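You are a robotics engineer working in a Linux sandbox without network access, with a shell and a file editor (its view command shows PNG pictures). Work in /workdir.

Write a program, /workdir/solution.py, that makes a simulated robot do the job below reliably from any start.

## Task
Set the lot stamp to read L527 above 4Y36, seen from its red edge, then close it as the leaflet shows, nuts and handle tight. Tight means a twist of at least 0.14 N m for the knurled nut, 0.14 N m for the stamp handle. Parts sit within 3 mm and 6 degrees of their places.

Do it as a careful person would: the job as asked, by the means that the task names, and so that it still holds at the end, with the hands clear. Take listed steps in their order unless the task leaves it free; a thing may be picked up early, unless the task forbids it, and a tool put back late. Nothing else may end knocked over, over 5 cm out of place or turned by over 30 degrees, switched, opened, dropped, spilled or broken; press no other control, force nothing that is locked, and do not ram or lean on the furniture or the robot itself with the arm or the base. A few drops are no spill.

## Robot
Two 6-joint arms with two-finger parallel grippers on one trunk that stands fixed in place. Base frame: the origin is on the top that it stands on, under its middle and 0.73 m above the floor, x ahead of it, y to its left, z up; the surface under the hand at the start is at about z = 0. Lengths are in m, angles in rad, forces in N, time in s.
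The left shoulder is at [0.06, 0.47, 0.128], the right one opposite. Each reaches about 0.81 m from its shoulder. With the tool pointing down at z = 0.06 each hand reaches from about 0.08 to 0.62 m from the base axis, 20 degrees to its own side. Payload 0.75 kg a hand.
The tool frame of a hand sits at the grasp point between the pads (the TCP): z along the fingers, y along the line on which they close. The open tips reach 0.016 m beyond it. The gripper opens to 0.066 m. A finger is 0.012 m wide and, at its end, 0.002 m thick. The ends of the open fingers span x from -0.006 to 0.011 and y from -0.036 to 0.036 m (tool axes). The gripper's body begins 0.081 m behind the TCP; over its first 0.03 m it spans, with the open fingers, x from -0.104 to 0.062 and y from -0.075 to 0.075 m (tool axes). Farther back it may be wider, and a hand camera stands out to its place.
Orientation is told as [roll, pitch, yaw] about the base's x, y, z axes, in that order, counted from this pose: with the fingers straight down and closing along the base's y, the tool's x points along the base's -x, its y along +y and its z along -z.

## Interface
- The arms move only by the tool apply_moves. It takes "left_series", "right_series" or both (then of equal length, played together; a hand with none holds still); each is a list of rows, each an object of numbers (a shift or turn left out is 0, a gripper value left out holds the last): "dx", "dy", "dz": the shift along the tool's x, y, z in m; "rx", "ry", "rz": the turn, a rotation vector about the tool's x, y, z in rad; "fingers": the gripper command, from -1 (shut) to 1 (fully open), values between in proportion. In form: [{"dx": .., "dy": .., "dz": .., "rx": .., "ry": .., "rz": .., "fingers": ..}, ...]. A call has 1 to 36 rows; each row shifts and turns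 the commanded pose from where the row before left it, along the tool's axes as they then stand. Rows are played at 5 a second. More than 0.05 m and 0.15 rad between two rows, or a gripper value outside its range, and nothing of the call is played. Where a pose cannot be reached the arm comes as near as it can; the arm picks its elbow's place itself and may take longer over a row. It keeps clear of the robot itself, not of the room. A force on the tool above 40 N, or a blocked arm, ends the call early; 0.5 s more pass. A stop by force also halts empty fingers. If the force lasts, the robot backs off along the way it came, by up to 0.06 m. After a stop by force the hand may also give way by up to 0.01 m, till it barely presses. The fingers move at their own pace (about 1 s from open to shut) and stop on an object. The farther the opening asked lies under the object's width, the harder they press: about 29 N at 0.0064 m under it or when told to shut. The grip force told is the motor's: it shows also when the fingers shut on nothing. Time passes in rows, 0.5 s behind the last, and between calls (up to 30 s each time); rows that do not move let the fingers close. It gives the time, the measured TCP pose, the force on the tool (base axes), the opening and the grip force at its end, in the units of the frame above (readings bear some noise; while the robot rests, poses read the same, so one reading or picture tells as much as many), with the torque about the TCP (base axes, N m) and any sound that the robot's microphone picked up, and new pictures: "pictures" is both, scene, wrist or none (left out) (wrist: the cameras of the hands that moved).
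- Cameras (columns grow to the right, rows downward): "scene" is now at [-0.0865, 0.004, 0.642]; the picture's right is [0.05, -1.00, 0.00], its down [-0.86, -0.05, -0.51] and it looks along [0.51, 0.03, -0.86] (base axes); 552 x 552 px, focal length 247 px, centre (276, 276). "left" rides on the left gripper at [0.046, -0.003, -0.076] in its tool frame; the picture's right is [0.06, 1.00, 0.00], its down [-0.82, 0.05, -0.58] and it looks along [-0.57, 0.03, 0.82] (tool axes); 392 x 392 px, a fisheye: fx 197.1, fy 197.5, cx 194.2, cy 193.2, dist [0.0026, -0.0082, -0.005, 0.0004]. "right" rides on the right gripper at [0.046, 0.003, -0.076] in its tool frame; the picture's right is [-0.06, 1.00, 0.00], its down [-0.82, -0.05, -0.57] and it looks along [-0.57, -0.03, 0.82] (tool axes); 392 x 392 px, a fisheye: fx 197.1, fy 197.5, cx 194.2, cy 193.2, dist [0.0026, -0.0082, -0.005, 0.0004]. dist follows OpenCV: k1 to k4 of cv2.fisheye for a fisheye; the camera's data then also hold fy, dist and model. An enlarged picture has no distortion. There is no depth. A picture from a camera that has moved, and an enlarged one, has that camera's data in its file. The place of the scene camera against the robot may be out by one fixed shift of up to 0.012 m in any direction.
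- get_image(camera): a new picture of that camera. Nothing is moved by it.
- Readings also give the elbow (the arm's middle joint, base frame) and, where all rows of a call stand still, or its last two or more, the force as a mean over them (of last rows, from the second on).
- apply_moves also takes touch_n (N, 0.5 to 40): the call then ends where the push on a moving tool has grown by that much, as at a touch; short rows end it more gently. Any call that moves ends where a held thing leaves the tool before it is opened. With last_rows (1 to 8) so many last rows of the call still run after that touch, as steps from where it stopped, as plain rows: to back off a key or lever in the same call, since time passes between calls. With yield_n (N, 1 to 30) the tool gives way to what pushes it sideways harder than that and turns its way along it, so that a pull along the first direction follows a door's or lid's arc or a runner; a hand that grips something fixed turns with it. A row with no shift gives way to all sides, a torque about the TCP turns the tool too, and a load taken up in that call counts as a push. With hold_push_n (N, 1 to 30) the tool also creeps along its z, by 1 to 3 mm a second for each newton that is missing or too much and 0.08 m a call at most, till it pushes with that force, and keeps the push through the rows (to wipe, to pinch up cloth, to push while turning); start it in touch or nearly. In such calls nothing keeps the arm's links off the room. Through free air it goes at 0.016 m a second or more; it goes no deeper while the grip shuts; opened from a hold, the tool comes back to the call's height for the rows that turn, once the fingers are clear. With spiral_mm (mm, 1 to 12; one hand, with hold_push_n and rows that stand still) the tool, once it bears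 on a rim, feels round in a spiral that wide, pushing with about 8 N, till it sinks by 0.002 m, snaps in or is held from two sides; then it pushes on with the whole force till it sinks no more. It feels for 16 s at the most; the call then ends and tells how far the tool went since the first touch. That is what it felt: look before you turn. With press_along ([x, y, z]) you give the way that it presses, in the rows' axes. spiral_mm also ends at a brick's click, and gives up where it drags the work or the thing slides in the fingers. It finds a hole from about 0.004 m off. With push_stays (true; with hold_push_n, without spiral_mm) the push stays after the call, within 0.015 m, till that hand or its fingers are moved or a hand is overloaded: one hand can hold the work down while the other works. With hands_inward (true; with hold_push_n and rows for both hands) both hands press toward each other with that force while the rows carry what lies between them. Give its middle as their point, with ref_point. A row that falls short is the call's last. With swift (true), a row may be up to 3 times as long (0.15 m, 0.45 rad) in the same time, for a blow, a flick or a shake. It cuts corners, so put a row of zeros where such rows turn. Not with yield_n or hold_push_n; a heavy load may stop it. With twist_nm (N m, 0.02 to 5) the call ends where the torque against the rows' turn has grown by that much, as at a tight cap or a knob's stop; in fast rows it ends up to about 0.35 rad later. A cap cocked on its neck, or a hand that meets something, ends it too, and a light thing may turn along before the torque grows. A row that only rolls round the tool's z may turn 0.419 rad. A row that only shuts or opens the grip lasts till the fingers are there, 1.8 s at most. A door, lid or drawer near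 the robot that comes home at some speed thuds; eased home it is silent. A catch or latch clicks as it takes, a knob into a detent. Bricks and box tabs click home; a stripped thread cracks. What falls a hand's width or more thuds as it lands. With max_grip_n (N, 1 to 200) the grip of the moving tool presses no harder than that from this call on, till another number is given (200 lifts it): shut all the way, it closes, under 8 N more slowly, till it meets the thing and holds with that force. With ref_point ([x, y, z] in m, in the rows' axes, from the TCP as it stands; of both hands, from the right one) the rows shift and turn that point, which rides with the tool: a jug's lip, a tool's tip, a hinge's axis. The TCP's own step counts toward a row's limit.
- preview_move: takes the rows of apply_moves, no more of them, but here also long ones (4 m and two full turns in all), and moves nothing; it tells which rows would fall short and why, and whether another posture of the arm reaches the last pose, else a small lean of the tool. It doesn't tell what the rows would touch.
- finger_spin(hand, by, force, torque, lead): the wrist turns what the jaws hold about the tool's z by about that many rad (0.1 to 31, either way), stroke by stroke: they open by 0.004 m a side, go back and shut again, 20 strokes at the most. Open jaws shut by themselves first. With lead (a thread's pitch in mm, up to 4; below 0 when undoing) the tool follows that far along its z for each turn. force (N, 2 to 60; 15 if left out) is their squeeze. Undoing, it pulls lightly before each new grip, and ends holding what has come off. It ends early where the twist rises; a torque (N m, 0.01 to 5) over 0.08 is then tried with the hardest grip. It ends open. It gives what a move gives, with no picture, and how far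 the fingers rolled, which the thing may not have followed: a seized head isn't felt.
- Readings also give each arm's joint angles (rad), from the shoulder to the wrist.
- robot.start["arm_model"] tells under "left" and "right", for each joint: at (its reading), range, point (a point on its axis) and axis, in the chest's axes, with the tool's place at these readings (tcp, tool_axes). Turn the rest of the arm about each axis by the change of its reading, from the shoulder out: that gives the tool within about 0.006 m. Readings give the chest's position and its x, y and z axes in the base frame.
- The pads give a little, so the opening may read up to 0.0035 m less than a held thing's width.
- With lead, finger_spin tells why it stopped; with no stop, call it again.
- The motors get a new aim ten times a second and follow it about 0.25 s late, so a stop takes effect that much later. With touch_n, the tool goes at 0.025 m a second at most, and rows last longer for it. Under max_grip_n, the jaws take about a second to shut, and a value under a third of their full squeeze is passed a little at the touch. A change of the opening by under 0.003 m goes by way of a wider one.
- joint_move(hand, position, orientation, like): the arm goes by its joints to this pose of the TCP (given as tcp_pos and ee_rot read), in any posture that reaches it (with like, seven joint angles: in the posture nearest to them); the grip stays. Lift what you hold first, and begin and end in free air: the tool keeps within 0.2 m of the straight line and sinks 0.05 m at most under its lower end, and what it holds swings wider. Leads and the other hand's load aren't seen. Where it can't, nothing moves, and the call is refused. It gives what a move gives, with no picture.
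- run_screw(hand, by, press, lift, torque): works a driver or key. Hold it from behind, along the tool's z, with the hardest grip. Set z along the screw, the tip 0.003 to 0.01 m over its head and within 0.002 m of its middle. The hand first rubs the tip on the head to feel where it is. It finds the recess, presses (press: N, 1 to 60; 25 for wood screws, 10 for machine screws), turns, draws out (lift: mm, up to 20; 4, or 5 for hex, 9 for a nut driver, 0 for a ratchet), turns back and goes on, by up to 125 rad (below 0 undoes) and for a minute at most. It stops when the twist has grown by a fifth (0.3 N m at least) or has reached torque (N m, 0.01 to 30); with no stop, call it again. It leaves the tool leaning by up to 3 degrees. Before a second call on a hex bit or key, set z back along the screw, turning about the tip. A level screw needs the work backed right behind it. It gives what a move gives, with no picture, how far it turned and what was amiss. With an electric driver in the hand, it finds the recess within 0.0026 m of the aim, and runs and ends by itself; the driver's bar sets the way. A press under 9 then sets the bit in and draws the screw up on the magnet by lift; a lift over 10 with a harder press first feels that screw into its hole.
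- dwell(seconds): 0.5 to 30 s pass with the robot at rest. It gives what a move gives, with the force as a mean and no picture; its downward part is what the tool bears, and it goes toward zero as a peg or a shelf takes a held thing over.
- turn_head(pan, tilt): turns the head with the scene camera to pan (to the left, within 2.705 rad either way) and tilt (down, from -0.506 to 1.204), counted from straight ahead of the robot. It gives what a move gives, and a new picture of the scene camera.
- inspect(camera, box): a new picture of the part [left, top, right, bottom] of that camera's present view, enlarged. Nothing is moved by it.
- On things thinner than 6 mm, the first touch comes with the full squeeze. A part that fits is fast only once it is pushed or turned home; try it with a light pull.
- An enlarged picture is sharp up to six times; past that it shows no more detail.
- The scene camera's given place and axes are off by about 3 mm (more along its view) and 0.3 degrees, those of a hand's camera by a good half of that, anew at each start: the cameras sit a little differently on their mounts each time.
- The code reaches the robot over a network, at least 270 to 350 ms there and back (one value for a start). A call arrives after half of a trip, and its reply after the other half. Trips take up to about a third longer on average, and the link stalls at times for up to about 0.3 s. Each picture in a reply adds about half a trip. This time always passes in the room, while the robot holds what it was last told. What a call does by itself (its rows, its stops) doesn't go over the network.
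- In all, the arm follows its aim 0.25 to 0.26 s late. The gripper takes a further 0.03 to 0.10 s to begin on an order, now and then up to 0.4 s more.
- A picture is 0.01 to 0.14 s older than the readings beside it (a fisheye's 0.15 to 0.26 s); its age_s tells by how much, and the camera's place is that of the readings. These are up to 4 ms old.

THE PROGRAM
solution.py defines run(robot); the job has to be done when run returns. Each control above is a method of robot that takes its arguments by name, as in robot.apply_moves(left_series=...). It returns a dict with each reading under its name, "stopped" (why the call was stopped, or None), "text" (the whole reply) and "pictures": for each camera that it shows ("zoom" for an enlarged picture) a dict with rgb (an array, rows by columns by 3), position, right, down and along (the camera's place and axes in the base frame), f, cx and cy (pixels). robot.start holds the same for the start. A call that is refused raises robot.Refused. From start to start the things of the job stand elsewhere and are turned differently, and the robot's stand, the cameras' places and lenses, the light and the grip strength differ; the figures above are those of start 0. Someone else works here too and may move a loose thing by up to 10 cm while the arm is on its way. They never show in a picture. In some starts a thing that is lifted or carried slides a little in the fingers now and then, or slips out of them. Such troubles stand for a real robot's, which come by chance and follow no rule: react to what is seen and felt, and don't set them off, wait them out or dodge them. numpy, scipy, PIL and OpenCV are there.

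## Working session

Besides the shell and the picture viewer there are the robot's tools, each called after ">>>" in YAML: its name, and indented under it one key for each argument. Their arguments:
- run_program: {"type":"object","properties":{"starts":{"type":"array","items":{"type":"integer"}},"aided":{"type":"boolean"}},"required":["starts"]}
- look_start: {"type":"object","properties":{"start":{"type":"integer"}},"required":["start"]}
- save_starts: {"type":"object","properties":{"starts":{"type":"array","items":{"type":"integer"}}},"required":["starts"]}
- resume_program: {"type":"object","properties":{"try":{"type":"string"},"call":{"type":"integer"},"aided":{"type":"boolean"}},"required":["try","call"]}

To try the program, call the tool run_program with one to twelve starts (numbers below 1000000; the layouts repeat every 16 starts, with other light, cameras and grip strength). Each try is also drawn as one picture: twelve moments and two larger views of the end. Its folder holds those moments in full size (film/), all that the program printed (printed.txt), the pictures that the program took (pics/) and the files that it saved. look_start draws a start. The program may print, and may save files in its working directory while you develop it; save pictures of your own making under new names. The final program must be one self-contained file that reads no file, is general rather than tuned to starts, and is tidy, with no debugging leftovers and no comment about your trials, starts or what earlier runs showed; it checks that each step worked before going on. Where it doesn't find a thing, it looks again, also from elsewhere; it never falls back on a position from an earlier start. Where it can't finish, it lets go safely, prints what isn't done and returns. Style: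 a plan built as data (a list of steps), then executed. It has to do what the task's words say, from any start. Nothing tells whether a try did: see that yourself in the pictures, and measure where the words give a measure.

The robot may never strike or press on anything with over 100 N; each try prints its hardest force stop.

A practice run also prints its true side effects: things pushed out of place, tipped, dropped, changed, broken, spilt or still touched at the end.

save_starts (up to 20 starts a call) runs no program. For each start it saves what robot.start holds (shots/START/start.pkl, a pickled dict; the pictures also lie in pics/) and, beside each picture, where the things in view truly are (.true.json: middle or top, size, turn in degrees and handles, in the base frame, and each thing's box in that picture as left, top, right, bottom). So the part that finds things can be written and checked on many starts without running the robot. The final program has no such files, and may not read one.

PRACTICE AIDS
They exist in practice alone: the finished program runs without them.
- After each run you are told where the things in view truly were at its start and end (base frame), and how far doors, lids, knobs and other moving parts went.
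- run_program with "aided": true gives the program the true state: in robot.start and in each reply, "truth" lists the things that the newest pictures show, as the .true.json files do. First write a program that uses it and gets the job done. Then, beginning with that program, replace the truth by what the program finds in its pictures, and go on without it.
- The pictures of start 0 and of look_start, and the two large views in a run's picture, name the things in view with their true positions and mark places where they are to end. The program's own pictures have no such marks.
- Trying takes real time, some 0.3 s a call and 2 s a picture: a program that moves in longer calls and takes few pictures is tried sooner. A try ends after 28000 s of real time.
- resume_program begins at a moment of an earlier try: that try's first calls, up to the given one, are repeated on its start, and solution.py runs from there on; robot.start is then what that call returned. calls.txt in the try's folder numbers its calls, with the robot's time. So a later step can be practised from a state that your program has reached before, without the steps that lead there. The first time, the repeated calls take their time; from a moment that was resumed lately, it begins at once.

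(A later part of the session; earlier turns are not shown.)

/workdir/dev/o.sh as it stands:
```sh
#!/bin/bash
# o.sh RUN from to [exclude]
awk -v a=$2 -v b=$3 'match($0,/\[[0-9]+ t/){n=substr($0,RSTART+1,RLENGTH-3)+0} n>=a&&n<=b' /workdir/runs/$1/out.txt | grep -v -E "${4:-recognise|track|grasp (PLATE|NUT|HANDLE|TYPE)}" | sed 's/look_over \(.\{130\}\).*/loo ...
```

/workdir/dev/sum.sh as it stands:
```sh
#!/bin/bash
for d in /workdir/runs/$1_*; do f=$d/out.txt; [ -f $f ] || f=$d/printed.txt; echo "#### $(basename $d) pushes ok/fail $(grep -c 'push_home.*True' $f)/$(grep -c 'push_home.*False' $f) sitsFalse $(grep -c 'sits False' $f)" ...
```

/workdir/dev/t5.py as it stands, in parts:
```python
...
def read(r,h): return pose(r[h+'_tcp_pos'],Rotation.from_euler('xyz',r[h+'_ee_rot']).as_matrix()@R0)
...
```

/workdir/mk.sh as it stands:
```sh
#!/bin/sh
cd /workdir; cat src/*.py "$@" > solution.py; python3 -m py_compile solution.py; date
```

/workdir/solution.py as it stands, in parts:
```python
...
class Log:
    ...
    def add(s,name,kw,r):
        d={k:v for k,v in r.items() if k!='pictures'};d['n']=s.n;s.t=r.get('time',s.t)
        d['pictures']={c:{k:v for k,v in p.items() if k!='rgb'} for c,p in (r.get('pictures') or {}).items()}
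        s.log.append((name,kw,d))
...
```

>>> resume_program:
  try: "027_start165"
  call: 475
  aided: true

```text
start 165: the program ran to its end; ended at 1423 s after 210 calls; force stops 0; side effects: none; picture: runs/029_start165/film.png
truly, at the start (base frame, m): stamp frame middle [0.159, -0.067, 0.024], turned -29.0 degrees; two type middle [0.382, 0.361, 0.022], turned -64.0 degrees; three type middle [0.411, 0.49, 0.014], turned 97.0 degrees; four type middle [0.359, 0.408, 0.022], turned 176.0 degrees; five type middle [0.107, 0.141, 0.014], turned 77.0 degrees; six type middle [0.308, 0.492, 0.014], turned -32.0 degrees; seven type middle [0.217, 0.254, 0.022], turned 15.0 degrees; letter l type middle [0.453, 0.441, 0.014], turned 42.0 degrees; letter y type middle [0.406, 0.076, 0.014], turned 141.0 degrees; stamp back plate middle [0.227, -0.272, 0.024], turned -94.0 degrees; knurled nut middle [0.397, -0.075, 0.007], turned -170.0 degrees; knurled nut middle [0.435, -0.032, 0.007], turned -115.0 degrees; stamp handle middle [0.382, -0.402, 0.037], turned 102.0 degrees; nine type middle [0.333, 0.185, 0.022], turned -90.0 degrees; eight type middle [0.333, 0.245, 0.022], turned -90.0 degrees; lot stamp parts board middle [0.333, 0.275, 0.007], turned -90.0 degrees
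truly, at the end (base frame, m): stamp frame middle [0.176, -0.064, 0.024], turned -32.0 degrees; two type middle [0.197, -0.05, 0.015], turned -32.0 degrees; three type middle [0.174, -0.087, 0.015], turned -32.0 degrees; four type middle [0.136, -0.063, 0.015], turned -32.0 degrees; five type middle [0.178, -0.038, 0.015], turned -32.0 degrees; six type middle [0.194, -0.099, 0.015], turned -32.0 degrees; seven type middle [0.217, -0.062, 0.015], turned -32.0 degrees; letter y type middle [0.155, -0.075, 0.015], turned -32.0 degrees; stamp back plate middle [0.178, -0.062, 0.045], turned -32.0 degrees; knurled nut middle [0.124, -0.03, 0.042], turned -3.0 degrees; knurled nut middle [0.435, -0.032, 0.007], turned -115.0 degrees; stamp handle middle [0.382, -0.402, 0.037], turned 102.0 degrees; nine type middle [0.333, 0.185, 0.022], turned -90.0 degrees; eight type middle [0.333, 0.245, 0.022], turned -90.0 degrees; letter m type middle [0.248, 0.305, 0.022], turned -90.0 degrees; lot stamp parts board middle [0.333, 0.275, 0.007], turned -90.0 degrees
```

```bash
cd /workdir/dev && python3 pc.py 029_start165 480 495 frame; ./o.sh 029_start165 475 500; ./o.sh 027_start167 120 190 | tail -32; ./sum.sh 027 | grep -A14 start179
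```

```text
481 4 pad [156.7 -66.9  73.4] roll 0.17 o41.8 M-0.02 [-3. 18. -3.] [159. -67.  24.] y-29 t0 
483 4 pad [156.6 -66.3  72.2] roll 0.17 o41.8 M-0.03 [  4. -20.   2.] [159. -67.  24.] y-29 t0 
484 6 pad [156.8 -66.9  40.5] roll 0.16 o41.8 M-0.02 [ 0. -4.  4.] [159. -67.  24.] y-29 t0 
485 2 pad [156.7 -66.2  39.1] roll 0.16 o25.0 M0.01 [-0.  2.  5.] [159. -67.  24.] y-29 t0 
486 8 pad [159.8 -67.6  39.2] roll 0.18 o25.0 M0.13 [-12.  20.   2.] [161. -68.  24.] y-29 t0 
487 10 pad [169.1 -69.3  38.9] roll 0.21 o25.0 M0.10 [-10.  10.   0.] [170. -70.  24.] y-30 t0 
488 8 pad [174.7 -66.4  39.8] roll 0.21 o25.0 M0.02 [ -2. -19.  -1.] [176. -67.  24.] y-30 t0 
489 2 pad [175.2 -66.2  40. ] roll 0.22 o25.0 M0.04 [ 0. -4. -2.] [176. -67.  24.] y-30 t0 
490 2 pad [175.5 -66.   39.9] roll 0.22 o37.0 M0.01 [ 1. -1. -0.] [176. -67.  24.] y-30 t0 
491 8 pad [176.1 -66.3  73.7] roll 0.22 o37.0 M-0.01 [ 1. -0. -6.] [176. -67.  24.] y-30 t0 
492 0 pad [176.1 -66.1  78.1] roll 0.22 o37.0 M-0.03 [-1.  3. -4.] [176. -67.  24.] y-30 t0 
493 35 pad [236.5 580.  289. ] roll 0.56 o37.0 M0.01 [ 2.  0. -5.] [176. -67.  24.] y-30 t0 
494 0 pad [ 234.7 -578.9  294.2] roll -0.56 o37.2 M-0.04 [ 1. -0.  0.] [176. -67.  24.] y-30 t0 
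495 29 pad [177.3 -68.  138.1] roll -0.00 o50.2 M-0.04 [-2. -6. -0.] [176. -67.  24.] y-30 t0 
[475] take 0.95 times; it has an f, cx and cy of its own
[475] take 0.95 times; it has an f, cx and cy of its own
== [475] draw the stamp within easy reach cpu 1
[485] grasp o25.0 F[-0.5  2.1  5.4] M0.01[-0.29 -0.04 -1.36 | 0.16 0.01 0.19]
[496] examine_stamp PLATE m0.80 n290 [-1.48 4.27 -1.48 | -0.15 -0.03 0.06]
[497] sits PLATE m0.86 n289 [-0.03 -0.28 -0.07 | -1.02 0.12 -0.05]
[497] sits True back plate true stamp bac [178. -65.  45.] y-30 t0
== [497] run the first nut nearly down cpu 4
[500] scout right nut [392. -73.   6.] y-0 t0  [397. -75.   7.] y-170 t0
[500] first_leg nut [392. -73.   6.] y-0 t0 right c0.1 side 8 lean 0,0 FIT
[125] grasp o21.0 F[-0.1 -0.5  7.7] M-0.00[0.28 -0.00 -0.03 | 0.00 -0.08 -0.00]
[128] DROP type 5
Could not set the 5: the type 5 has left the fingers.
[154] look_over frame [200. -11.  26.] y-10 t0; back plate [394. -95.  19.] y1 t7; handle [ 355. -288.   37.] y0 t0; nut [ 135. -186.    7.] y-0 t
[157] scout left type 6 [236. 211.  16.] y177 t0 true six type [239. 209.  14.] y176 t0
[160] scout left type 2 [535. 348.  18.] y-112 t1 true two type [540. 341.  14.] y-112 t0
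[163] scout left type M [242. 407.  24.] y-90 t0 true letter m  [248. 405.  22.] y-90 t0
[166] scout left type 3 [299. 249.  24.] y179 t0 true three typ [303. 246.  22.] y179 t0
[169] scout left type 9 [329. 288.  24.] y-90 t1 true nine type [333. 285.  22.] y-90 t0
[172] scout left type 8 [328. 348.  24.] y-90 t1 true eight typ [333. 345.  22.] y-90 t0
[175] scout left type Y [280. 591.  17.] y88 t0 true letter y  [288. 589.  14.] y87 t0
[178] scout left type 7 [486. 311.  17.] y123 t1 true seven typ [491. 305.  14.] y122 t0
[181] scout left type 4 [447. 307.  25.] y178 t1 true four type [452. 303.  22.] y178 t0
[187] scout left type [183.  -8.  13.] y53 t45 true five type [187.   6.  26.] y-8 t61
Could not set the 5: no hand can take the type.
#### 027_start179 pushes ok/fail 7/0 sitsFalse 0
344     [344 t680] DROP type 6
344 Could not set the 6: the type 6 has left the fingers.
376 Could not set the 6: the type is not where it was.
410 Could not set the 6: the fingers did not get round the type.
440 Could not set the 6: the left hand cannot get over the type.
485 Could not set the 6: no hand can take the type.
528 Could not set the 6: no hand can take the type.
556 Could not set the 6: no hand can take the type.
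597 Could not set the 6: the type is not where it was.
597 Not done: set the 6; proofread the types; put on the back plate; draw the stamp within easy reach; run the first nut nearly down; run th
```

```bash
cd /workdir && for d in runs/0{1,2}*_start*; do f=$d/out.txt; [ -f $f ] || f=$d/printed.txt; awk -v d=$(basename $d) '/DROP/{k=NR} /has left the fingers|left the tool|slipped out/{ if(!(k && NR-k<6)) print d, substr($0,1,110)}' $f; done | awk '{k=$1} !(k in s){s[k]=1;print}'; ls -d runs/0{1,2}*_start* | wc -l; ls runs/027_start167/pics | sed -n '1,3p;95,100p'
```

```text
018_start64    [701 t1608] take stopped in row 7 (right hand): the held thing left the tool; the commanded pose is now the
018_start67    [407 t782] take stopped in row 13 (right hand): the held thing left the tool; the commanded pose is now the
018_start70    [686 t1451] take stopped in row 9 (right hand): the held thing left the tool; the commanded pose is now the
020_start105    [594 t1120] take stopped in row 17 (left hand): the held thing left the tool; the commanded pose is now the
020_start106    [418 t830] take stopped in row 9 (left hand): the held thing left the tool; the commanded pose is now the m
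020_start109    [1052 t1966] take stopped in row 18 (left hand): the held thing left the tool; the commanded pose is now th
020_start110    [1037 t1905] take stopped in row 3 (right hand): the held thing left the tool; the commanded pose is now th
020_start111    [768 t1337] take stopped in row 9 (right hand): the held thing left the tool; the commanded pose is now the
021_start113    [432 t816] take stopped in row 10 (right hand): the held thing left the tool; the commanded pose is now the
021_start115    [602 t1232] take stopped in row 15 (left hand): the held thing left the tool; the commanded pose is now the
021_start117    [461 t842] take stopped in row 15 (right hand): the held thing left the tool; the commanded pose is now the
021_start121    [441 t836] take stopped in row 24 (right hand): the held thing left the tool; the commanded pose is now the
022_start131    [1377 t2715] take stopped in row 9 (left hand): the held thing left the tool; the commanded pose is now the
022_start138    [636 t1190] take stopped in row 9 (left hand): the held thing left the tool; the commanded pose is now the 
023_start153    [456 t848] take stopped in row 10 (right hand): the held thing left the tool; the commanded pose is now the
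111
000_left.json
000_left.png
000_right.json
148_zoom.json
148_zoom.png
166_scene.json
166_scene.png
167_zoom.json
167_zoom.png
```

```bash
cd /workdir && ./mk.sh && sed -n '40,84p' src/a_geom.py && cat src/c_view.py src/e_signs.py
```

```text
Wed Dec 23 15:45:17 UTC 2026
def carry(T, points):
    return np.asarray(points) @ T[:3, :3].T + T[:3, 3]


def norm(vector):
    return np.linalg.norm(vector, axis=-1)


def unit(vector):
    return vector / np.maximum(norm(vector), 1e-12)[..., None]


def wrap(angle):
    return (angle + np.pi) % (2 * np.pi) - np.pi


def nudged(T, change):
    """T shifted and turned about its own origin by a six-vector in the outer axes."""
    return pose(T[:3, 3] + change[:3], rot(change[3:]) @ T[:3, :3])


def gap(T, start):
    """The six-vector that nudges start into T."""
    return np.r_[T[:3, 3] - start[:3, 3], rotvec(T[:3, :3] @ start[:3, :3].T)]


def raised(T, height):
    return pose(height * Z) @ T


def yaw_of(T):
    return np.arctan2(T[1, 0], T[0, 0])


def flat(position, yaw):
    return pose(position, rot(yaw * Z))


def angle_between(a, b):
    return np.arctan2(norm(np.cross(a, b)), a @ b)


def swing(a, b):
    """The shortest turn that takes direction a to direction b."""
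    return rot(unit(np.cross(a, b)) * angle_between(a, b))


# ---------------------------------------------------------------- fitting shapes to pictures

def camera_pose(picture):
    axes = np.stack([picture["right"], picture["down"], picture["along"]], axis=1)
    u, _, vt = np.linalg.svd(axes)
    return pose(picture["position"], u @ vt)


def sample(image, pixels):
    """Bilinear values of an image at an array of (column, row) pairs."""
    pixels = np.asarray(pixels, np.float32)
    table = pixels.reshape(-1, pixels.shape[-2], 2)
    values = np.concatenate([cv2.remap(image, table[i:i + 30000], None, cv2.INTER_LINEAR,
                                       borderMode=cv2.BORDER_REPLICATE)
                             for i in range(0, len(table), 30000)])
    return values.reshape(pixels.shape[:-1] + image.shape[2:])


def blurred(image, sigma):
    kernel = cv2.getGaussianKernel(round(8 * sigma + 1) | 1, sigma)
    return cv2.sepFilter2D(image, cv2.CV_32F, kernel, kernel)


class View:
    """An undistorted picture with its camera's pose, and the pixels that can be trusted."""

    def __init__(self, picture, camera, blur=0.8):
        self.camera = camera
        self.rgb = picture["rgb"]
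        self.f = picture["f"]
        self.centre = np.array([picture["cx"], picture["cy"]]) - 0.5
        self.blur = blur
        self.smooth = blurred(self.rgb, blur)
        self.clear = np.zeros(self.rgb.shape[:2], np.uint8)
        self.clear[3:-3, 3:-3] = 1

    @property
    def eye(self):
        return self.camera[:3, 3]

    def project(self, points):
        local = carry(inv(self.camera), points)
        return self.centre + self.f * local[..., :2] / np.maximum(local[..., 2:], 1e-3)

    def ground(self, pixel, z):
        """The point at height z that shows at a pixel."""
        ray = self.camera[:3, :3] @ np.r_[(pixel - self.centre) / self.f, 1]
        return self.eye + ray * (z - self.eye[2]) / min(ray[2], -1e-3)

    def scale(self, point):
        """Pixels to the metre at a point."""
        return self.f / max(carry(inv(self.camera), point)[2], 0.01)

    def shows(self, pixels):
        height, width = self.clear.shape
        index = np.clip(np.rint(pixels), 0, [width - 1, height - 1]).astype(int)
        return self.clear[index[..., 1], index[..., 0]] > 0

    def blank(self, points, margin):
        """Distrust the pixels within the hull of some points."""
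        hull = cv2.convexHull(np.rint(self.project(points)).clip(-3e4, 3e4).astype(np.int32))
        cv2.fillConvexPoly(self.clear, hull, 0)
        cv2.polylines(self.clear, [hull], True, 0, int(2 * margin + 1))

    def colours(self, points):
        return sample(self.smooth, self.project(points))

    def outline(self, shape, T, others=()):
        """A shape's visible edge points in its own axes, with their pixels and edge normals."""
        points, tangents = shape.outline(carry(inv(T), self.eye))
        shown = self.shows(self.project(carry(T, points)))
        for other, where in others:
            back = inv(where)
            shown[shown] = ~other.hides(carry(back @ T, points[shown]), carry(back, self.eye), 0.8 * MM)
        points, tangents = points[shown], tangents[shown]
        pixels = self.project(carry(T, points))
        along = unit(self.project(carry(T, points + 0.1 * MM * tangents)) - pixels)
        return points, pixels, along[:, ::-1] * [-1, 1]

    def edges_across(self, pixels, normals, reach):
        """Offsets and strengths of the picture's edges along each normal."""
        steps = np.arange(-np.ceil(reach) - 2, np.ceil(reach) + 3)
        line = pixels[:, None] + steps[:, None] * normals[:, None]
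        aside = 1.5 * self.blur * normals[:, None, ::-1] * [-1, 1]
        profile = sum(sample(self.smooth, line + k * aside) for k in (-1, 0, 1)) / 3
        slope = norm(profile[:, 2:] - profile[:, :-2])
        before, here, after = slope[:, :-2], slope[:, 1:-1], slope[:, 2:]
        peak = (here > before) & (here >= after) & self.shows(line[:, 2:-2])
        offsets = steps[2:-2] + peak * 0.5 * (after - before) / np.maximum(2 * here - before - after, 1e-6)
        contrast = here * self.blur / (profile[:, 2:-2].mean(-1) + 30)
        return offsets, peak * np.clip((contrast - FAINT_EDGE) / CLEAR_EDGE, 0, 1)


FAINT_EDGE, CLEAR_EDGE = 0.03, 0.10


class Fit:
    """A shape's pose as fitted, what the picture alone tells of it, and how well it matched."""

    def __init__(self, T, information=None, match=0.0, count=0):
        self.pose, self.information, self.match, self.count = T, information, match, count


def uncrowded(pixels, normals, distance):
    """False for edge points with a second, parallel edge too near to be told apart."""
    pairs = cKDTree(pixels).query_pairs(3 * distance, output_type="ndarray")
    a, b = pairs.T
    across = np.abs(np.sum((pixels[b] - pixels[a]) * normals[a], axis=1))
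    parallel = np.abs(np.sum(normals[a] * normals[b], axis=1)) > 0.995
    alone = np.ones(len(pixels), bool)
    alone[pairs[parallel & (across > 0.25 * distance) & (across < distance)].ravel()] = False
    return alone


def refine(view, shape, start, spread, others=(), reach=4.0, prior=None):
    """Pull a shape onto the picture's edges; spread says how far it may be from the prior pose."""
    T, prior = start, start if prior is None else prior
    stiffness = np.diag(np.asarray(spread, float) ** -2.0) if np.ndim(spread) == 1 else np.linalg.inv(spread)
    fine = 0.7 * view.blur
    for width in np.geomspace(max(reach / 2, fine), fine, 4).tolist() + [fine]:
        points, pixels, normals = view.outline(shape, T, others)
        if len(points) < 12:
            return Fit(T)
        offsets, strength = view.edges_across(pixels, normals, 2.5 * width)
        trust = np.where(uncrowded(pixels, normals, 3.5 * view.blur), 1, 0.15)
        rows = np.arange(len(points))
        for _ in range(4):
            world = carry(T, points)
            now = view.project(world)
            misses = offsets - np.sum((now - pixels) * normals, axis=1)[:, None]
            weights = strength / (1 + (misses / (1.5 * width)) ** 2) ** 2
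            best = weights.argmax(1)
            miss, weight = misses[rows, best], weights[rows, best]
            pull = np.stack([np.sum((view.project(world + 1e-5 * axis) - now) * normals, axis=1)
                             for axis in (X, Y, Z)], axis=1) / 1e-5
            jacobian = np.hstack([pull, np.cross(world - T[:3, 3], pull)])
            weighted = jacobian.T * (trust * weight / (2 * width) ** 2)
            information = weighted @ jacobian
            T = nudged(T, np.linalg.solve(information + stiffness, weighted @ miss - stiffness @ gap(T, prior)))
    return Fit(T, information, np.average(weight, weights=trust), len(points))


def sweep(view, shape, poses, reach, others=(), keep=1):
    """The best matches of a shape's outline, each pose being slid up to reach across the picture."""
    middle = carry(poses[0], shape.middle)
    scale = view.scale(middle)
    shrink = min(1.0, 1 / (scale * 0.45 * shape.spacing))
    slide = int(np.ceil(reach * scale * shrink))
    outlines = [view.outline(shape, T, others)[1:] for T in poses]
    if min(len(pixels) for pixels, _ in outlines) < 12:
        return []
    everything = np.concatenate([pixels for pixels, _ in outlines])
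    corner = everything.min(0) - (slide + 2) / shrink
    width, height = (np.ptp(everything, axis=0) * shrink + 2 * slide + 6).astype(int)
    grid = corner + np.stack(np.meshgrid(np.arange(width), np.arange(height)), axis=-1) / shrink
    patch = sum(sample(view.smooth, grid + np.array(o) / shrink) for o in itertools.product((-0.3, 0.3), repeat=2))
    patch = np.log(patch / 4 + 30)
    slopes = np.stack([cv2.Sobel(patch, -1, 1, 0), cv2.Sobel(patch, -1, 0, 1)], axis=-1) / 4
    power = np.sqrt(np.sum(slopes ** 2, axis=(-1, -2))) + 1e-6
    shown = view.shows(grid)
    maps = []
    for angle in np.arange(12) * np.pi / 12:
        agree = (norm(slopes @ np.float32([np.cos(angle), np.sin(angle)])) / power) ** 8
        support = np.where(shown, agree * power ** 2 / (power ** 2 + 0.15 ** 2), np.float32(0.2))
        maps.append(cv2.GaussianBlur(support, (0, 0), 0.6))
    windows = np.lib.stride_tricks.sliding_window_view(np.stack(maps), (2 * slide + 1,) * 2, axis=(1, 2))
    found = []
    for T, (pixels, normals) in zip(poses, outlines):
        column, row = (np.rint((pixels - corner) * shrink).astype(int) - slide).T
        way = np.rint(np.arctan2(normals[:, 1], normals[:, 0]) * 12 / np.pi).astype(int) % 12
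        score = windows[way, row, column].mean(0)
        middle = carry(T, shape.middle)
        for v, u in np.argwhere((score == ndimage.maximum_filter(score, 7)) & (score > 0.85 * score.max())):
            there = view.ground(view.project(middle) + (np.array([u, v]) - slide) / shrink, middle[2])
            found.append((score[v, u], pose(there - middle) @ T))
    return sorted(found, key=lambda entry: -entry[0])[:keep]


# ---------------------------------------------------------------- telling the parts in a picture

SIGN_ART = {"L5274Y": """
    .##+........ .+########.. ...+####+... .#########+. ......###+.. ##+......##+
    .##+........ .+########.. ..########.. .#########+. .....+###+.. +##.....+##+
    .##+........ .+##........ .+##+..+##+. .......+##+. .....####+.. .##+....##+.
    .##+........ .+##........ .+##....##+. .......+#+.. ....##+##+.. .+##+..+##..
    .##+........ .+##........ ........##+. ......+##... ...+#+.##+.. ..##+..##+..
    .##+........ .+#######+.. .......+##.. ......##+... ...##..##+.. ..+##+###...
    .##+........ .+########.. ......+##+.. .....+##.... ..##+..##+.. ...+####+...
    .##+........ .+++...+##+. .....+##+... .....##+.... .+#+...##+.. ....###+....
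    .##+........ ........###. ....###+.... ....+##..... .##....##+.. ....+##+....
    .##+........ ........###. ...###+..... ....##+..... +##########+ ....+##.....
    .##+........ .+++....###. ..###+...... ...+##+..... +##########+ ....+##.....
    .###........ .###+..+##+. .+##+....... ...+##...... ......+##+.. ....+##.....
    .##########+ .+########.. .#########+. ...###...... .......##+.. ....+##.....
    .##########+ ..+#####+... .##########. ...###...... .......##+.. ....+##.....
""", "3689M": """
    ...#####+... ...+####+... ..+######... ..+#####+... ............
    ..########.. ..+#######.. .+###++###.. .+###+###+.. ###.....+##+
    .###...+##.. ..##+..+##+. .###...+##.. .###...###.. ###+....###+
    .+++...+##+. .+##........ .###...+##+. .##+....##+. ####....###+
    .......+##.. .+##........ .+##...+##.. .##+....##+. ##+#...+#+#+
    ......+##+.. .##+.+##+... ..###++##+.. .##+...+##+. ##+#+..##+#+
    ....+###+... .#########.. ...#####+... .###+..###+. ##.#+..#++#+
    ....+####+.. .###+..+##+. .+##+.+###.. ..########+. ##.##.+#.+#+
    .......+##+. .###....###. .##+....##+. ...+##+.##+. ##.+#+##.+#+
    ........##+. .###....###. .##+....##+. ........##+. ##..###+.+#+
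    .##+....##+. .+##....###. .##+....##+. ..++...+##.. ##..###..+#+
    .###...+##+. ..##+..+##+. .###...+##+. .+##..+##+.. ##..+##..+#+
    .+########.. ..+#######.. .+#######+.. ..#######... ++...+....+.
    ..+#####+... ...+####+... ...+####+... ...+###+.... ............
"""}


def sign_template(rows):
    """An underlined sign as printed on a type's back, at two pixels to the millimetre."""
    ink = np.pad([[".+#".index(mark) for mark in row] for row in rows + [mark * 12 for mark in "..+#"]], [(1,), (2,)])
    return -cv2.GaussianBlur(cv2.resize(ink.astype(np.float32), None, fx=2, fy=2), (0, 0), 0.7)


SIGNS = {sign: sign_template(art.split()[i::len(signs)]) for signs, art in SIGN_ART.items()
         for i, sign in enumerate(signs)}
LEGIBLE = 0.75
GOOD_MATCH = {FRAME: 0.4, TYPE: 0.38, PLATE: 0.38, NUT: 0.35, HANDLE: 0.25, STUD: 0.35, COLLAR_ON_TOP: 0.15}


def read_sign(view, T):
    """How well the back of a type matches a sign, that sign, and the pose in which it reads upright."""
    if unit(view.eye - T[:3, 3]) @ T[:3, 2] < 0.35:
        return 0, None, T
    back = np.dstack(np.broadcast_arrays(np.arange(-9.75, 10, 0.5), np.arange(11.75, -12, -0.5)[:, None], 28)) * MM
    readings = []
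    for turn in np.arange(4) * 90 * DEG:
        turned = T @ flat([0, 0, 0], turn)
        face = cv2.GaussianBlur(view.colours(carry(turned, back)).mean(-1), (0, 0), 0.7)
        face /= cv2.blur(cv2.morphologyEx(face, cv2.MORPH_CLOSE, np.ones((11, 11))), (5, 5)) + 1
        for sign, template in SIGNS.items():
            _, score, _, (column, row) = cv2.minMaxLoc(cv2.matchTemplate(face, template, cv2.TM_CCOEFF_NORMED))
            readings.append((score, sign, turned @ pose(np.array([column - 4, 4 - row, 0]) * 0.5 * MM)))
    return max(readings, key=lambda reading: reading[0])


def spread_in(axes, shifts, turns):
    """A covariance of poses, from standard deviations in millimetres and degrees along some axes."""
    root = np.kron(np.eye(2), axes[:3, :3]) * np.r_[np.array(shifts) * MM, np.array(turns) * DEG]
    return root @ root.T


def at_rest(height=1.0, lean=0.3):
    return spread_in(np.eye(3), (4, 4, height), (lean, lean, 5))


def measure(view, shape, guesses, reach, spread, others=(), keep=2):
    """The best fit of a shape near any of the guessed poses."""
    wide = max(4, 1.2 * MM * view.scale(carry(guesses[0], shape.middle)))
    fits = [refine(view, shape, T, spread, others, wide) for _, T in sweep(view, shape, guesses, reach, others, keep)]
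    fit = max(fits, key=lambda fit: fit.match, default=Fit(guesses[0]))
    return refine(view, shape, fit.pose, spread, others) if fit.match else fit


def gauge(view, shape, guesses, reach, spread, others=()):
    """Measure, with fresh starts from nearer and farther off, since parallel edges can trap a fit."""
    fit = first = measure(view, shape, guesses, reach, spread, others)
    if fit.match < 0.6:
        fit = first = measure(view, shape, guesses, reach, spread, others, keep=8)
    ray = unit(carry(first.pose, shape.middle) - view.eye)
    for depth in (-5, 5) + (-12, 12) * int(first.match < 0.6):
        other = measure(view, shape, [pose(depth * MM * ray) @ first.pose], 3 * MM, spread, others, keep=1)
        fit = other if other.match > fit.match + 0.04 else fit
    return fit


def way_up(view, T):
    """The pose of a nut that lies flat. Its outline is the same either way up; from near by, the collar tells."""
    over = pose(16 * MM * Z, rot(np.pi * X))
    T = T if T[2, 2] > 0 else T @ over
    collar = refine(view, COLLAR_ON_TOP, T, [0.4 * MM] * 3 + [0.1 * DEG] * 3)
    return T @ over if collar.match > GOOD_MATCH[COLLAR_ON_TOP] and view.scale(T[:3, 3]) > 2.5 / MM else T


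def credence(view, kind, fit):
    """A factor on a fit's match, for how much of the part shows and whether its colours are right."""
    T, shape = fit.pose, kind.shape
    factor = min(1, 0.35 + fit.count / max(1, len(view.outline(shape, T)[0])))
    if kind is TYPES and unit(view.eye - T[:3, 3]) @ T[:3, 2] < -0.4:
        red, green, _ = view.colours(T[None, :3, 3])[0]
        return factor * (1.4 if red > 1.55 * green else 0.7)
    _, green, blue = np.median(view.colours(carry(T, (shape.points + shape.middle) / 2)), axis=0)
    return factor * (1 if green > kind.yellow * blue else 0.3)


def recognise(view, kind, pixel, floor, reach, spread, others=(), leans=(np.eye(3),)):
    """The part of some kind that shows near a pixel, in whichever way it rests."""
    def guess(axes):
        rest = kind.laid(axes)
        top = carry(rest, kind.shape.middle) * [1, 1, 0] + carry(rest, kind.shape.corners)[:, 2].max() * kind.bulk * Z
        return pose(view.ground(pixel, floor + top[2]) - top) @ rest

    found = []
    for rest, yaws in kind.rests:
        guesses = [guess(rot(yaw * Z) @ lean @ rest[:3, :3]) for lean in leans for yaw in yaws]
        fit = measure(view, kind.shape, guesses, reach, spread, others, keep=3 + len(leans) // 2)
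        score, sign, T = read_sign(view, fit.pose) if kind is TYPES else (0, None, None)
        if score > LEGIBLE:
            fit = refine(view, TYPE, T, spread, others)
            found.append(Thing(kind, fit.pose, fit.match, sign, score))
            if tilt_of(T) < 20 * DEG and fit.match > GOOD_MATCH[TYPE]:
                break
        else:
            T = way_up(view, fit.pose) if kind is NUTS and len(yaws) == 1 else fit.pose
            found.append(Thing(kind, T, fit.match * credence(view, kind, fit)))
    return max(found, key=Thing.sureness)


def recognise_propped(view, kind, pixel, floors, reach, others=()):
    """The same for a part that has fallen and leans on something."""
    leans = [rot(tilt * DEG * rot(way * DEG * Z) @ X) for tilt in (16, 32) for way in range(0, 360, 45)]
    return max((recognise(view, kind, pixel, floor, reach, at_rest(8, 8), others, leans) for floor in floors),
               key=Thing.sureness)
```

```bash
cd /workdir && cat src/f_survey.py && python3 - <<'E'
import ast,re,collections
s=open('/workdir/solution.py').read();t=ast.parse(s)
c=collections.Counter(re.findall(r'[A-Za-z_]\w*',s))
names=set()
for n in ast.walk(t):
    if isinstance(n,(ast.FunctionDef,ast.ClassDef)):names.add(n.name)
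    if isinstance(n,ast.Name) and isinstance(n.ctx,ast.Store):names.add(n.id)
    if isinstance(n,ast.Attribute) and isinstance(n.ctx,ast.Store):names.add(n.attr)
    if isinstance(n,ast.alias):names.add(n.asname or n.name)
print('once:',[n for n in names if c[n]<2])
for f in ast.walk(t):
    if isinstance(f,ast.FunctionDef):
        used={n.id for n in ast.walk(f) if isinstance(n,ast.Name) and isinstance(n.ctx,ast.Load)}
        st={n.id for n in ast.walk(f) if isinstance(n,ast.Name) and isinstance(n.ctx,ast.Store)}|{a.arg for a in f.args.args}
        u=st-used-{'_','self'}
        if u:print(f.name,u)
E
```

```text
# ---------------------------------------------------------------- the view from the head

BENCH_LOW, BENCH_HIGH = np.array([-0.08, -0.74]), np.array([0.80, 0.74])
OVERHEAD_SCALE = 1800


def lens_matrix(picture):
    return np.array([[picture["f"], 0, picture["cx"] - 0.5], [0, picture["f"], picture["cy"] - 0.5], [0, 0, 1]])


def overhead(robot):
    """Enlarged pictures of the whole bench, joined into one as if the head looked straight down."""
    wide = robot.turn_head(pan=0, tilt=0.95)["pictures"]["scene"]
    camera = pose(wide["position"], np.stack([-Y, -X, -Z], axis=1))
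    cy, cx = (BENCH_HIGH - camera[:2, 3]) * OVERHEAD_SCALE
    height, width = ((BENCH_HIGH - BENCH_LOW) * OVERHEAD_SCALE).astype(int)
    joined = dict(f=camera[2, 3] * OVERHEAD_SCALE, cx=cx, cy=cy)

    def warped(picture, image, how=cv2.INTER_CUBIC):
        turn = camera[:3, :3].T @ camera_pose(picture)[:3, :3]
        return cv2.warpPerspective(image, lens_matrix(joined) @ turn @ np.linalg.inv(lens_matrix(picture)),
                                   (width, height), flags=how)

    backdrop = warped(wide, wide["rgb"])
    joined["rgb"] = backdrop.copy()
    size = len(wide["rgb"])
    spots = np.array([(x, y, 0) for x in np.arange(-0.04, 0.79, 0.02) for y in np.arange(-0.68, 0.69, 0.02)
                      if x > 0.12 or abs(y) < 0.42])
    pixels = View(wide, camera_pose(wide)).project(spots).clip(0, size - 1)
    stride = size // 6 - 2
    for corner in np.unique((pixels - pixels.min(0)) // stride, axis=0) * stride + pixels.min(0):
        left, top = np.minimum(corner, size - size // 6).astype(int).tolist()
        tile = robot.inspect(camera="scene", box=[left, top, left + size // 6, top + size // 6])["pictures"]["zoom"]
        inside = warped(tile, np.pad(np.ones((size - 6, size - 6), np.uint8), 3), cv2.INTER_NEAREST) > 0
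        colours = warped(tile, tile["rgb"])[inside]
        joined["rgb"][inside] = np.rint(colours * (backdrop[inside].mean(0) / colours.mean(0))).clip(0, 255)
    return View(joined, camera)


class Survey:
    """One look over the bench. Warmth is a colour scale: 0 on the bench top, -1 on grey, over 0 on wood and brass."""

    def __init__(self, view, shoulders, shift):
        self.view = view
        height, width = view.clear.shape
        middle = np.s_[height // 4::8, width // 6:-width // 6:8]
        self.warmth, self.redness = (np.log((blurred(view.rgb[..., 0], 1.3) + 4) / (blurred(view.rgb[..., i], 1.3) + 4))
                                     for i in (2, 1))
        grey = np.median(self.warmth[middle]) - np.percentile(self.warmth[middle], 5)
        for scale in (self.warmth, self.redness):
            scale -= np.median(scale[middle])
            scale /= grey
        tint = cv2.resize(np.uint8(100 * np.exp(self.warmth.clip(-1, 0.6)) - 30), None, fx=0.5, fy=0.5)
        cx, cy = (view.centre + 0.5) / 2
        self.tint = View(dict(rgb=np.dstack([tint] * 3), f=view.f / 2, cx=cx, cy=cy), view.camera)
        self.place_camera(shoulders)
        self.view.camera = self.tint.camera = pose(shift) @ view.camera
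        self.top = self.bench_top()
        stump = MAST.points[MAST.points[:, 2] < 0.06]
        self.open = (self.top > 0) & ~self.silhouette(np.r_[stump, stump - 0.3 * X])
        for shoulder in shoulders:
            for part in (ARM_BASE.points[:, 2] < 0.01, norm(ARM_BASE.points[:, :2]) < 0.1):
                self.open &= ~self.silhouette(ARM_BASE.points[part] + shoulder * [1, 1, 0])

    def place_camera(self, shoulders):
        """Mend the camera's given place by the arms' foot plates, which stand where the shoulders are."""
        feet = Lines([ARM_FOOT * [1, np.sign(y), 1] + [x, y, 0] for x, y, _ in shoulders], spacing=4)
        spread = spread_in(np.eye(3), (10, 10, 8), (0.05, 0.05, 0.4))
        fit = measure(self.tint, feet, [pose(z * MM * Z) for z in (0, -5, 5, -10, 10)], 0.025, spread)
        if fit.match > 0.5:
            self.view.camera = self.tint.camera = inv(fit.pose) @ self.view.camera

    def bench_top(self):
        _, labels, stats, _ = cv2.connectedComponentsWithStats(np.uint8(self.share(self.warmth > -0.3, 25) > 0.97))
        top = np.zeros(labels.shape, np.uint8)
        largest = np.uint8(labels == 1 + stats[1:, cv2.CC_STAT_AREA].argmax())
        cv2.fillConvexPoly(top, cv2.convexHull(cv2.findNonZero(largest)), 1)
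        return np.uint8(self.share(top, 18) > 0.01)

    @staticmethod
    def share(mask, size):
        """The share of a mask within squares of some millimetres."""
        return cv2.blur(np.float32(mask), (int(size * MM * OVERHEAD_SCALE) | 1,) * 2)

    def patches(self, mask, size, least, apart):
        """The pixels round which a mask is densest, the best first."""
        density = self.share(self.share(mask & self.open, size), size / 3)
        for _ in range(30):
            _, best, _, pixel = cv2.minMaxLoc(density)
            if best < least:
                break
            yield np.array(pixel, float)
            cv2.circle(density, pixel, int(apart * MM * OVERHEAD_SCALE), 0, -1)

    def silhouette(self, points, margin=0):
        mask = np.zeros(self.top.shape, np.uint8)
        hull = cv2.convexHull(np.rint(self.view.project(points)).astype(np.int32))
        cv2.fillConvexPoly(mask, hull, 1)
        cv2.polylines(mask, [hull], True, 1, 2 * margin + 1)
        return mask > 0

    def bare(self, covered):
        """The part of a white or grey thing's silhouette in which nothing warmer shows."""
        return covered & (self.warmth < np.percentile(self.warmth[covered], 25) + 0.25)

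    def outlined(self, shape, point, reach):
        """Fit a flat outline that stands about square to the robot."""
        guesses = [flat(point * [1, 1, 0], yaw * DEG) for yaw in sorted(np.arange(-15, 16, 1.5), key=abs)]
        return measure(self.tint, shape, guesses, reach, at_rest(0.1, 0.02), keep=3)

    def fixtures(self):
        """The wall behind the bench and the leaflet, whose drawings are left out of the picture from here on."""
        far_edge = self.view.ground(np.array([self.top.shape[1] / 2, self.top.any(1).argmax()]), 0)
        found = [(WALL, pose(far_edge))]
        for pixel in itertools.islice(self.patches(self.warmth < -0.5, 180, 0.7, 200), 1):
            fit = self.outlined(LEAFLET_FOOT, self.view.ground(pixel, 0) - 0.1 * X, 0.22)
            fit = self.outlined(LEAFLET_FOOT, fit.pose[:3, 3], 0.02)
            if fit.match > 0.4:
                found.append((LEAFLET, fit.pose @ LEAFLET_LEAN))
                sheet = self.silhouette(carry(fit.pose @ LEAFLET_LEAN, LEAFLET.corners[:4]), 2)
                self.open &= ~self.bare(sheet) & (self.share(sheet, 50) < 0.999)
        return found

    def boards(self):
        fits = [self.outlined(BOARD, self.view.ground(pixel, 0), 0.06)
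                for pixel in itertools.islice(self.patches(self.warmth > 0.12, 270, 0.35, 260), 2)]
        boards = [fit.pose for fit in fits if fit.match > 0.3]
        boards.sort(key=lambda T: -measure(self.view, RAILS, [T], 0.003, at_rest(0.1, 0.02)).match)
        return [(BOARD, T) for T in boards] + [(RAILS, T) for T in boards[:1]]

    def floor(self, kind, pixel, bench, skip=()):
        """The height of what lies under a part that shows at a pixel."""
        loose = [thing for thing in bench.loose if thing.kind is not PLATES]
        return bench.floor_at(self.view.ground(pixel, 0.004 + kind.bulk * kind.shape.high[2]), [*loose, *skip, RAILS])

    def find(self, kind, pixel, reach, bench):
        floor = self.floor(kind, pixel, bench)
        spread = at_rest(4, 4) if kind is PLATES else at_rest(0.5)
        thing = recognise(self.view, kind, pixel, floor * (kind is not FRAMES), reach, spread)
        if kind is PLATES and thing.match < 1.5 * GOOD_MATCH[PLATE]:
            return max(thing, recognise_propped(self.view, kind, pixel, (0.004, 0.024), reach), key=Thing.sureness)
        return thing

    def red_edge(self, T):
        strip = np.c_[np.linspace(-70, 70, 30), np.full(30, -44.5), np.full(30, 13)] * MM
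        return np.mean(sample(self.redness, self.view.project(carry(T, strip))) > 0.3)

    def greys(self):
        return itertools.islice(self.patches(self.warmth < -0.6, 75, 0.5, 85), 4)

    def frame(self, bench, stamp):
        fits = []
        for pixel in self.greys():
            T = self.find(FRAMES, pixel, 0.05, bench).pose
            for turned in (T, T @ flat([0, -2.9 * MM, 0], np.pi)):
                fitted = [(thing.shape, turned @ thing.seat) for thing in stamp[1:]]
                fit = measure(self.view, FRAME, [turned], 0.005, at_rest(0.5), fitted)
                if fit.match > 0.35 and self.red_edge(fit.pose) > 0.25:
                    fits.append(fit)
        return [Thing(FRAMES, fit.pose) for fit in sorted(fits, key=lambda fit: -fit.match)]

    def marks(self, kind):
        """Where a kind's colour shows; the size and density of its patches; how far off their middle it may be."""
        if kind is PLATES:
            return self.warmth < -0.6, 70, 0.5, 0.05
        if kind is HANDLES:
            return (self.redness > 0.25) & (self.redness > 0.3 * self.warmth), 30, 0.6, 0.025
        if kind is NUTS:
            return (self.warmth > 0.65) & (self.redness < 0.5 * self.warmth), 18, 0.25, 0.012
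        return self.warmth < -0.3, 17, 0.5, 0.018

    def parts(self, kind, bench):
        """The parts of one kind, apart from the things already on the bench, the surest first."""
        colour, size, least, reach = self.marks(kind)
        free = np.ones(self.top.shape, bool)
        for thing in bench.things:
            covered = self.silhouette(carry(thing.pose, thing.shape.points), 3)
            if thing.kind is FRAMES and kind is TYPES:
                covered &= self.view.smooth[..., 1] < 1.5 * np.percentile(self.view.smooth[covered, 1], 40)
            free &= ~(self.bare(covered) if thing.kind in (FRAMES, PLATES) and kind is not PLATES else covered)
        parts = []
        for _ in range(2):
            pixels = self.patches(free & colour, size, least, 1.3 * size)
            found = [self.find(kind, pixel, reach, bench) for pixel in pixels]
            for thing in sorted(found, key=Thing.sureness, reverse=True):
                points = carry(thing.pose, thing.shape.points)
                covered = self.silhouette(points)
                if (thing.sureness() > GOOD_MATCH[kind.shape] and bench.room(thing.middle[None])[0] > 0
                        and (colour & free)[covered].mean() > 0.6 * least):
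                    parts.append(thing)
                    free &= ~covered
                    if kind is not PLATES:
                        self.view.blank(points, 2)
        pixels = itertools.islice(self.patches(free & colour, size, 0.3 * least, 1.3 * size), 3)
        bench.hunches[kind] = [hunch for pixel in pixels for hunch in self.hunches(kind, pixel, bench)]
        return parts

    def hunches(self, kind, pixel, bench):
        """Things that could show at a pixel: beside the stamp, or on it."""
        half = min(kind.shape.middle[2], 0.015)
        floors = {self.floor(kind, pixel, bench, skip) for skip in (bench.things, ())}
        return [Thing(kind, raised(pose(self.view.ground(pixel, floor + half)), -half)) for floor in sorted(floors)]
once: []
outline {'eye'}
```

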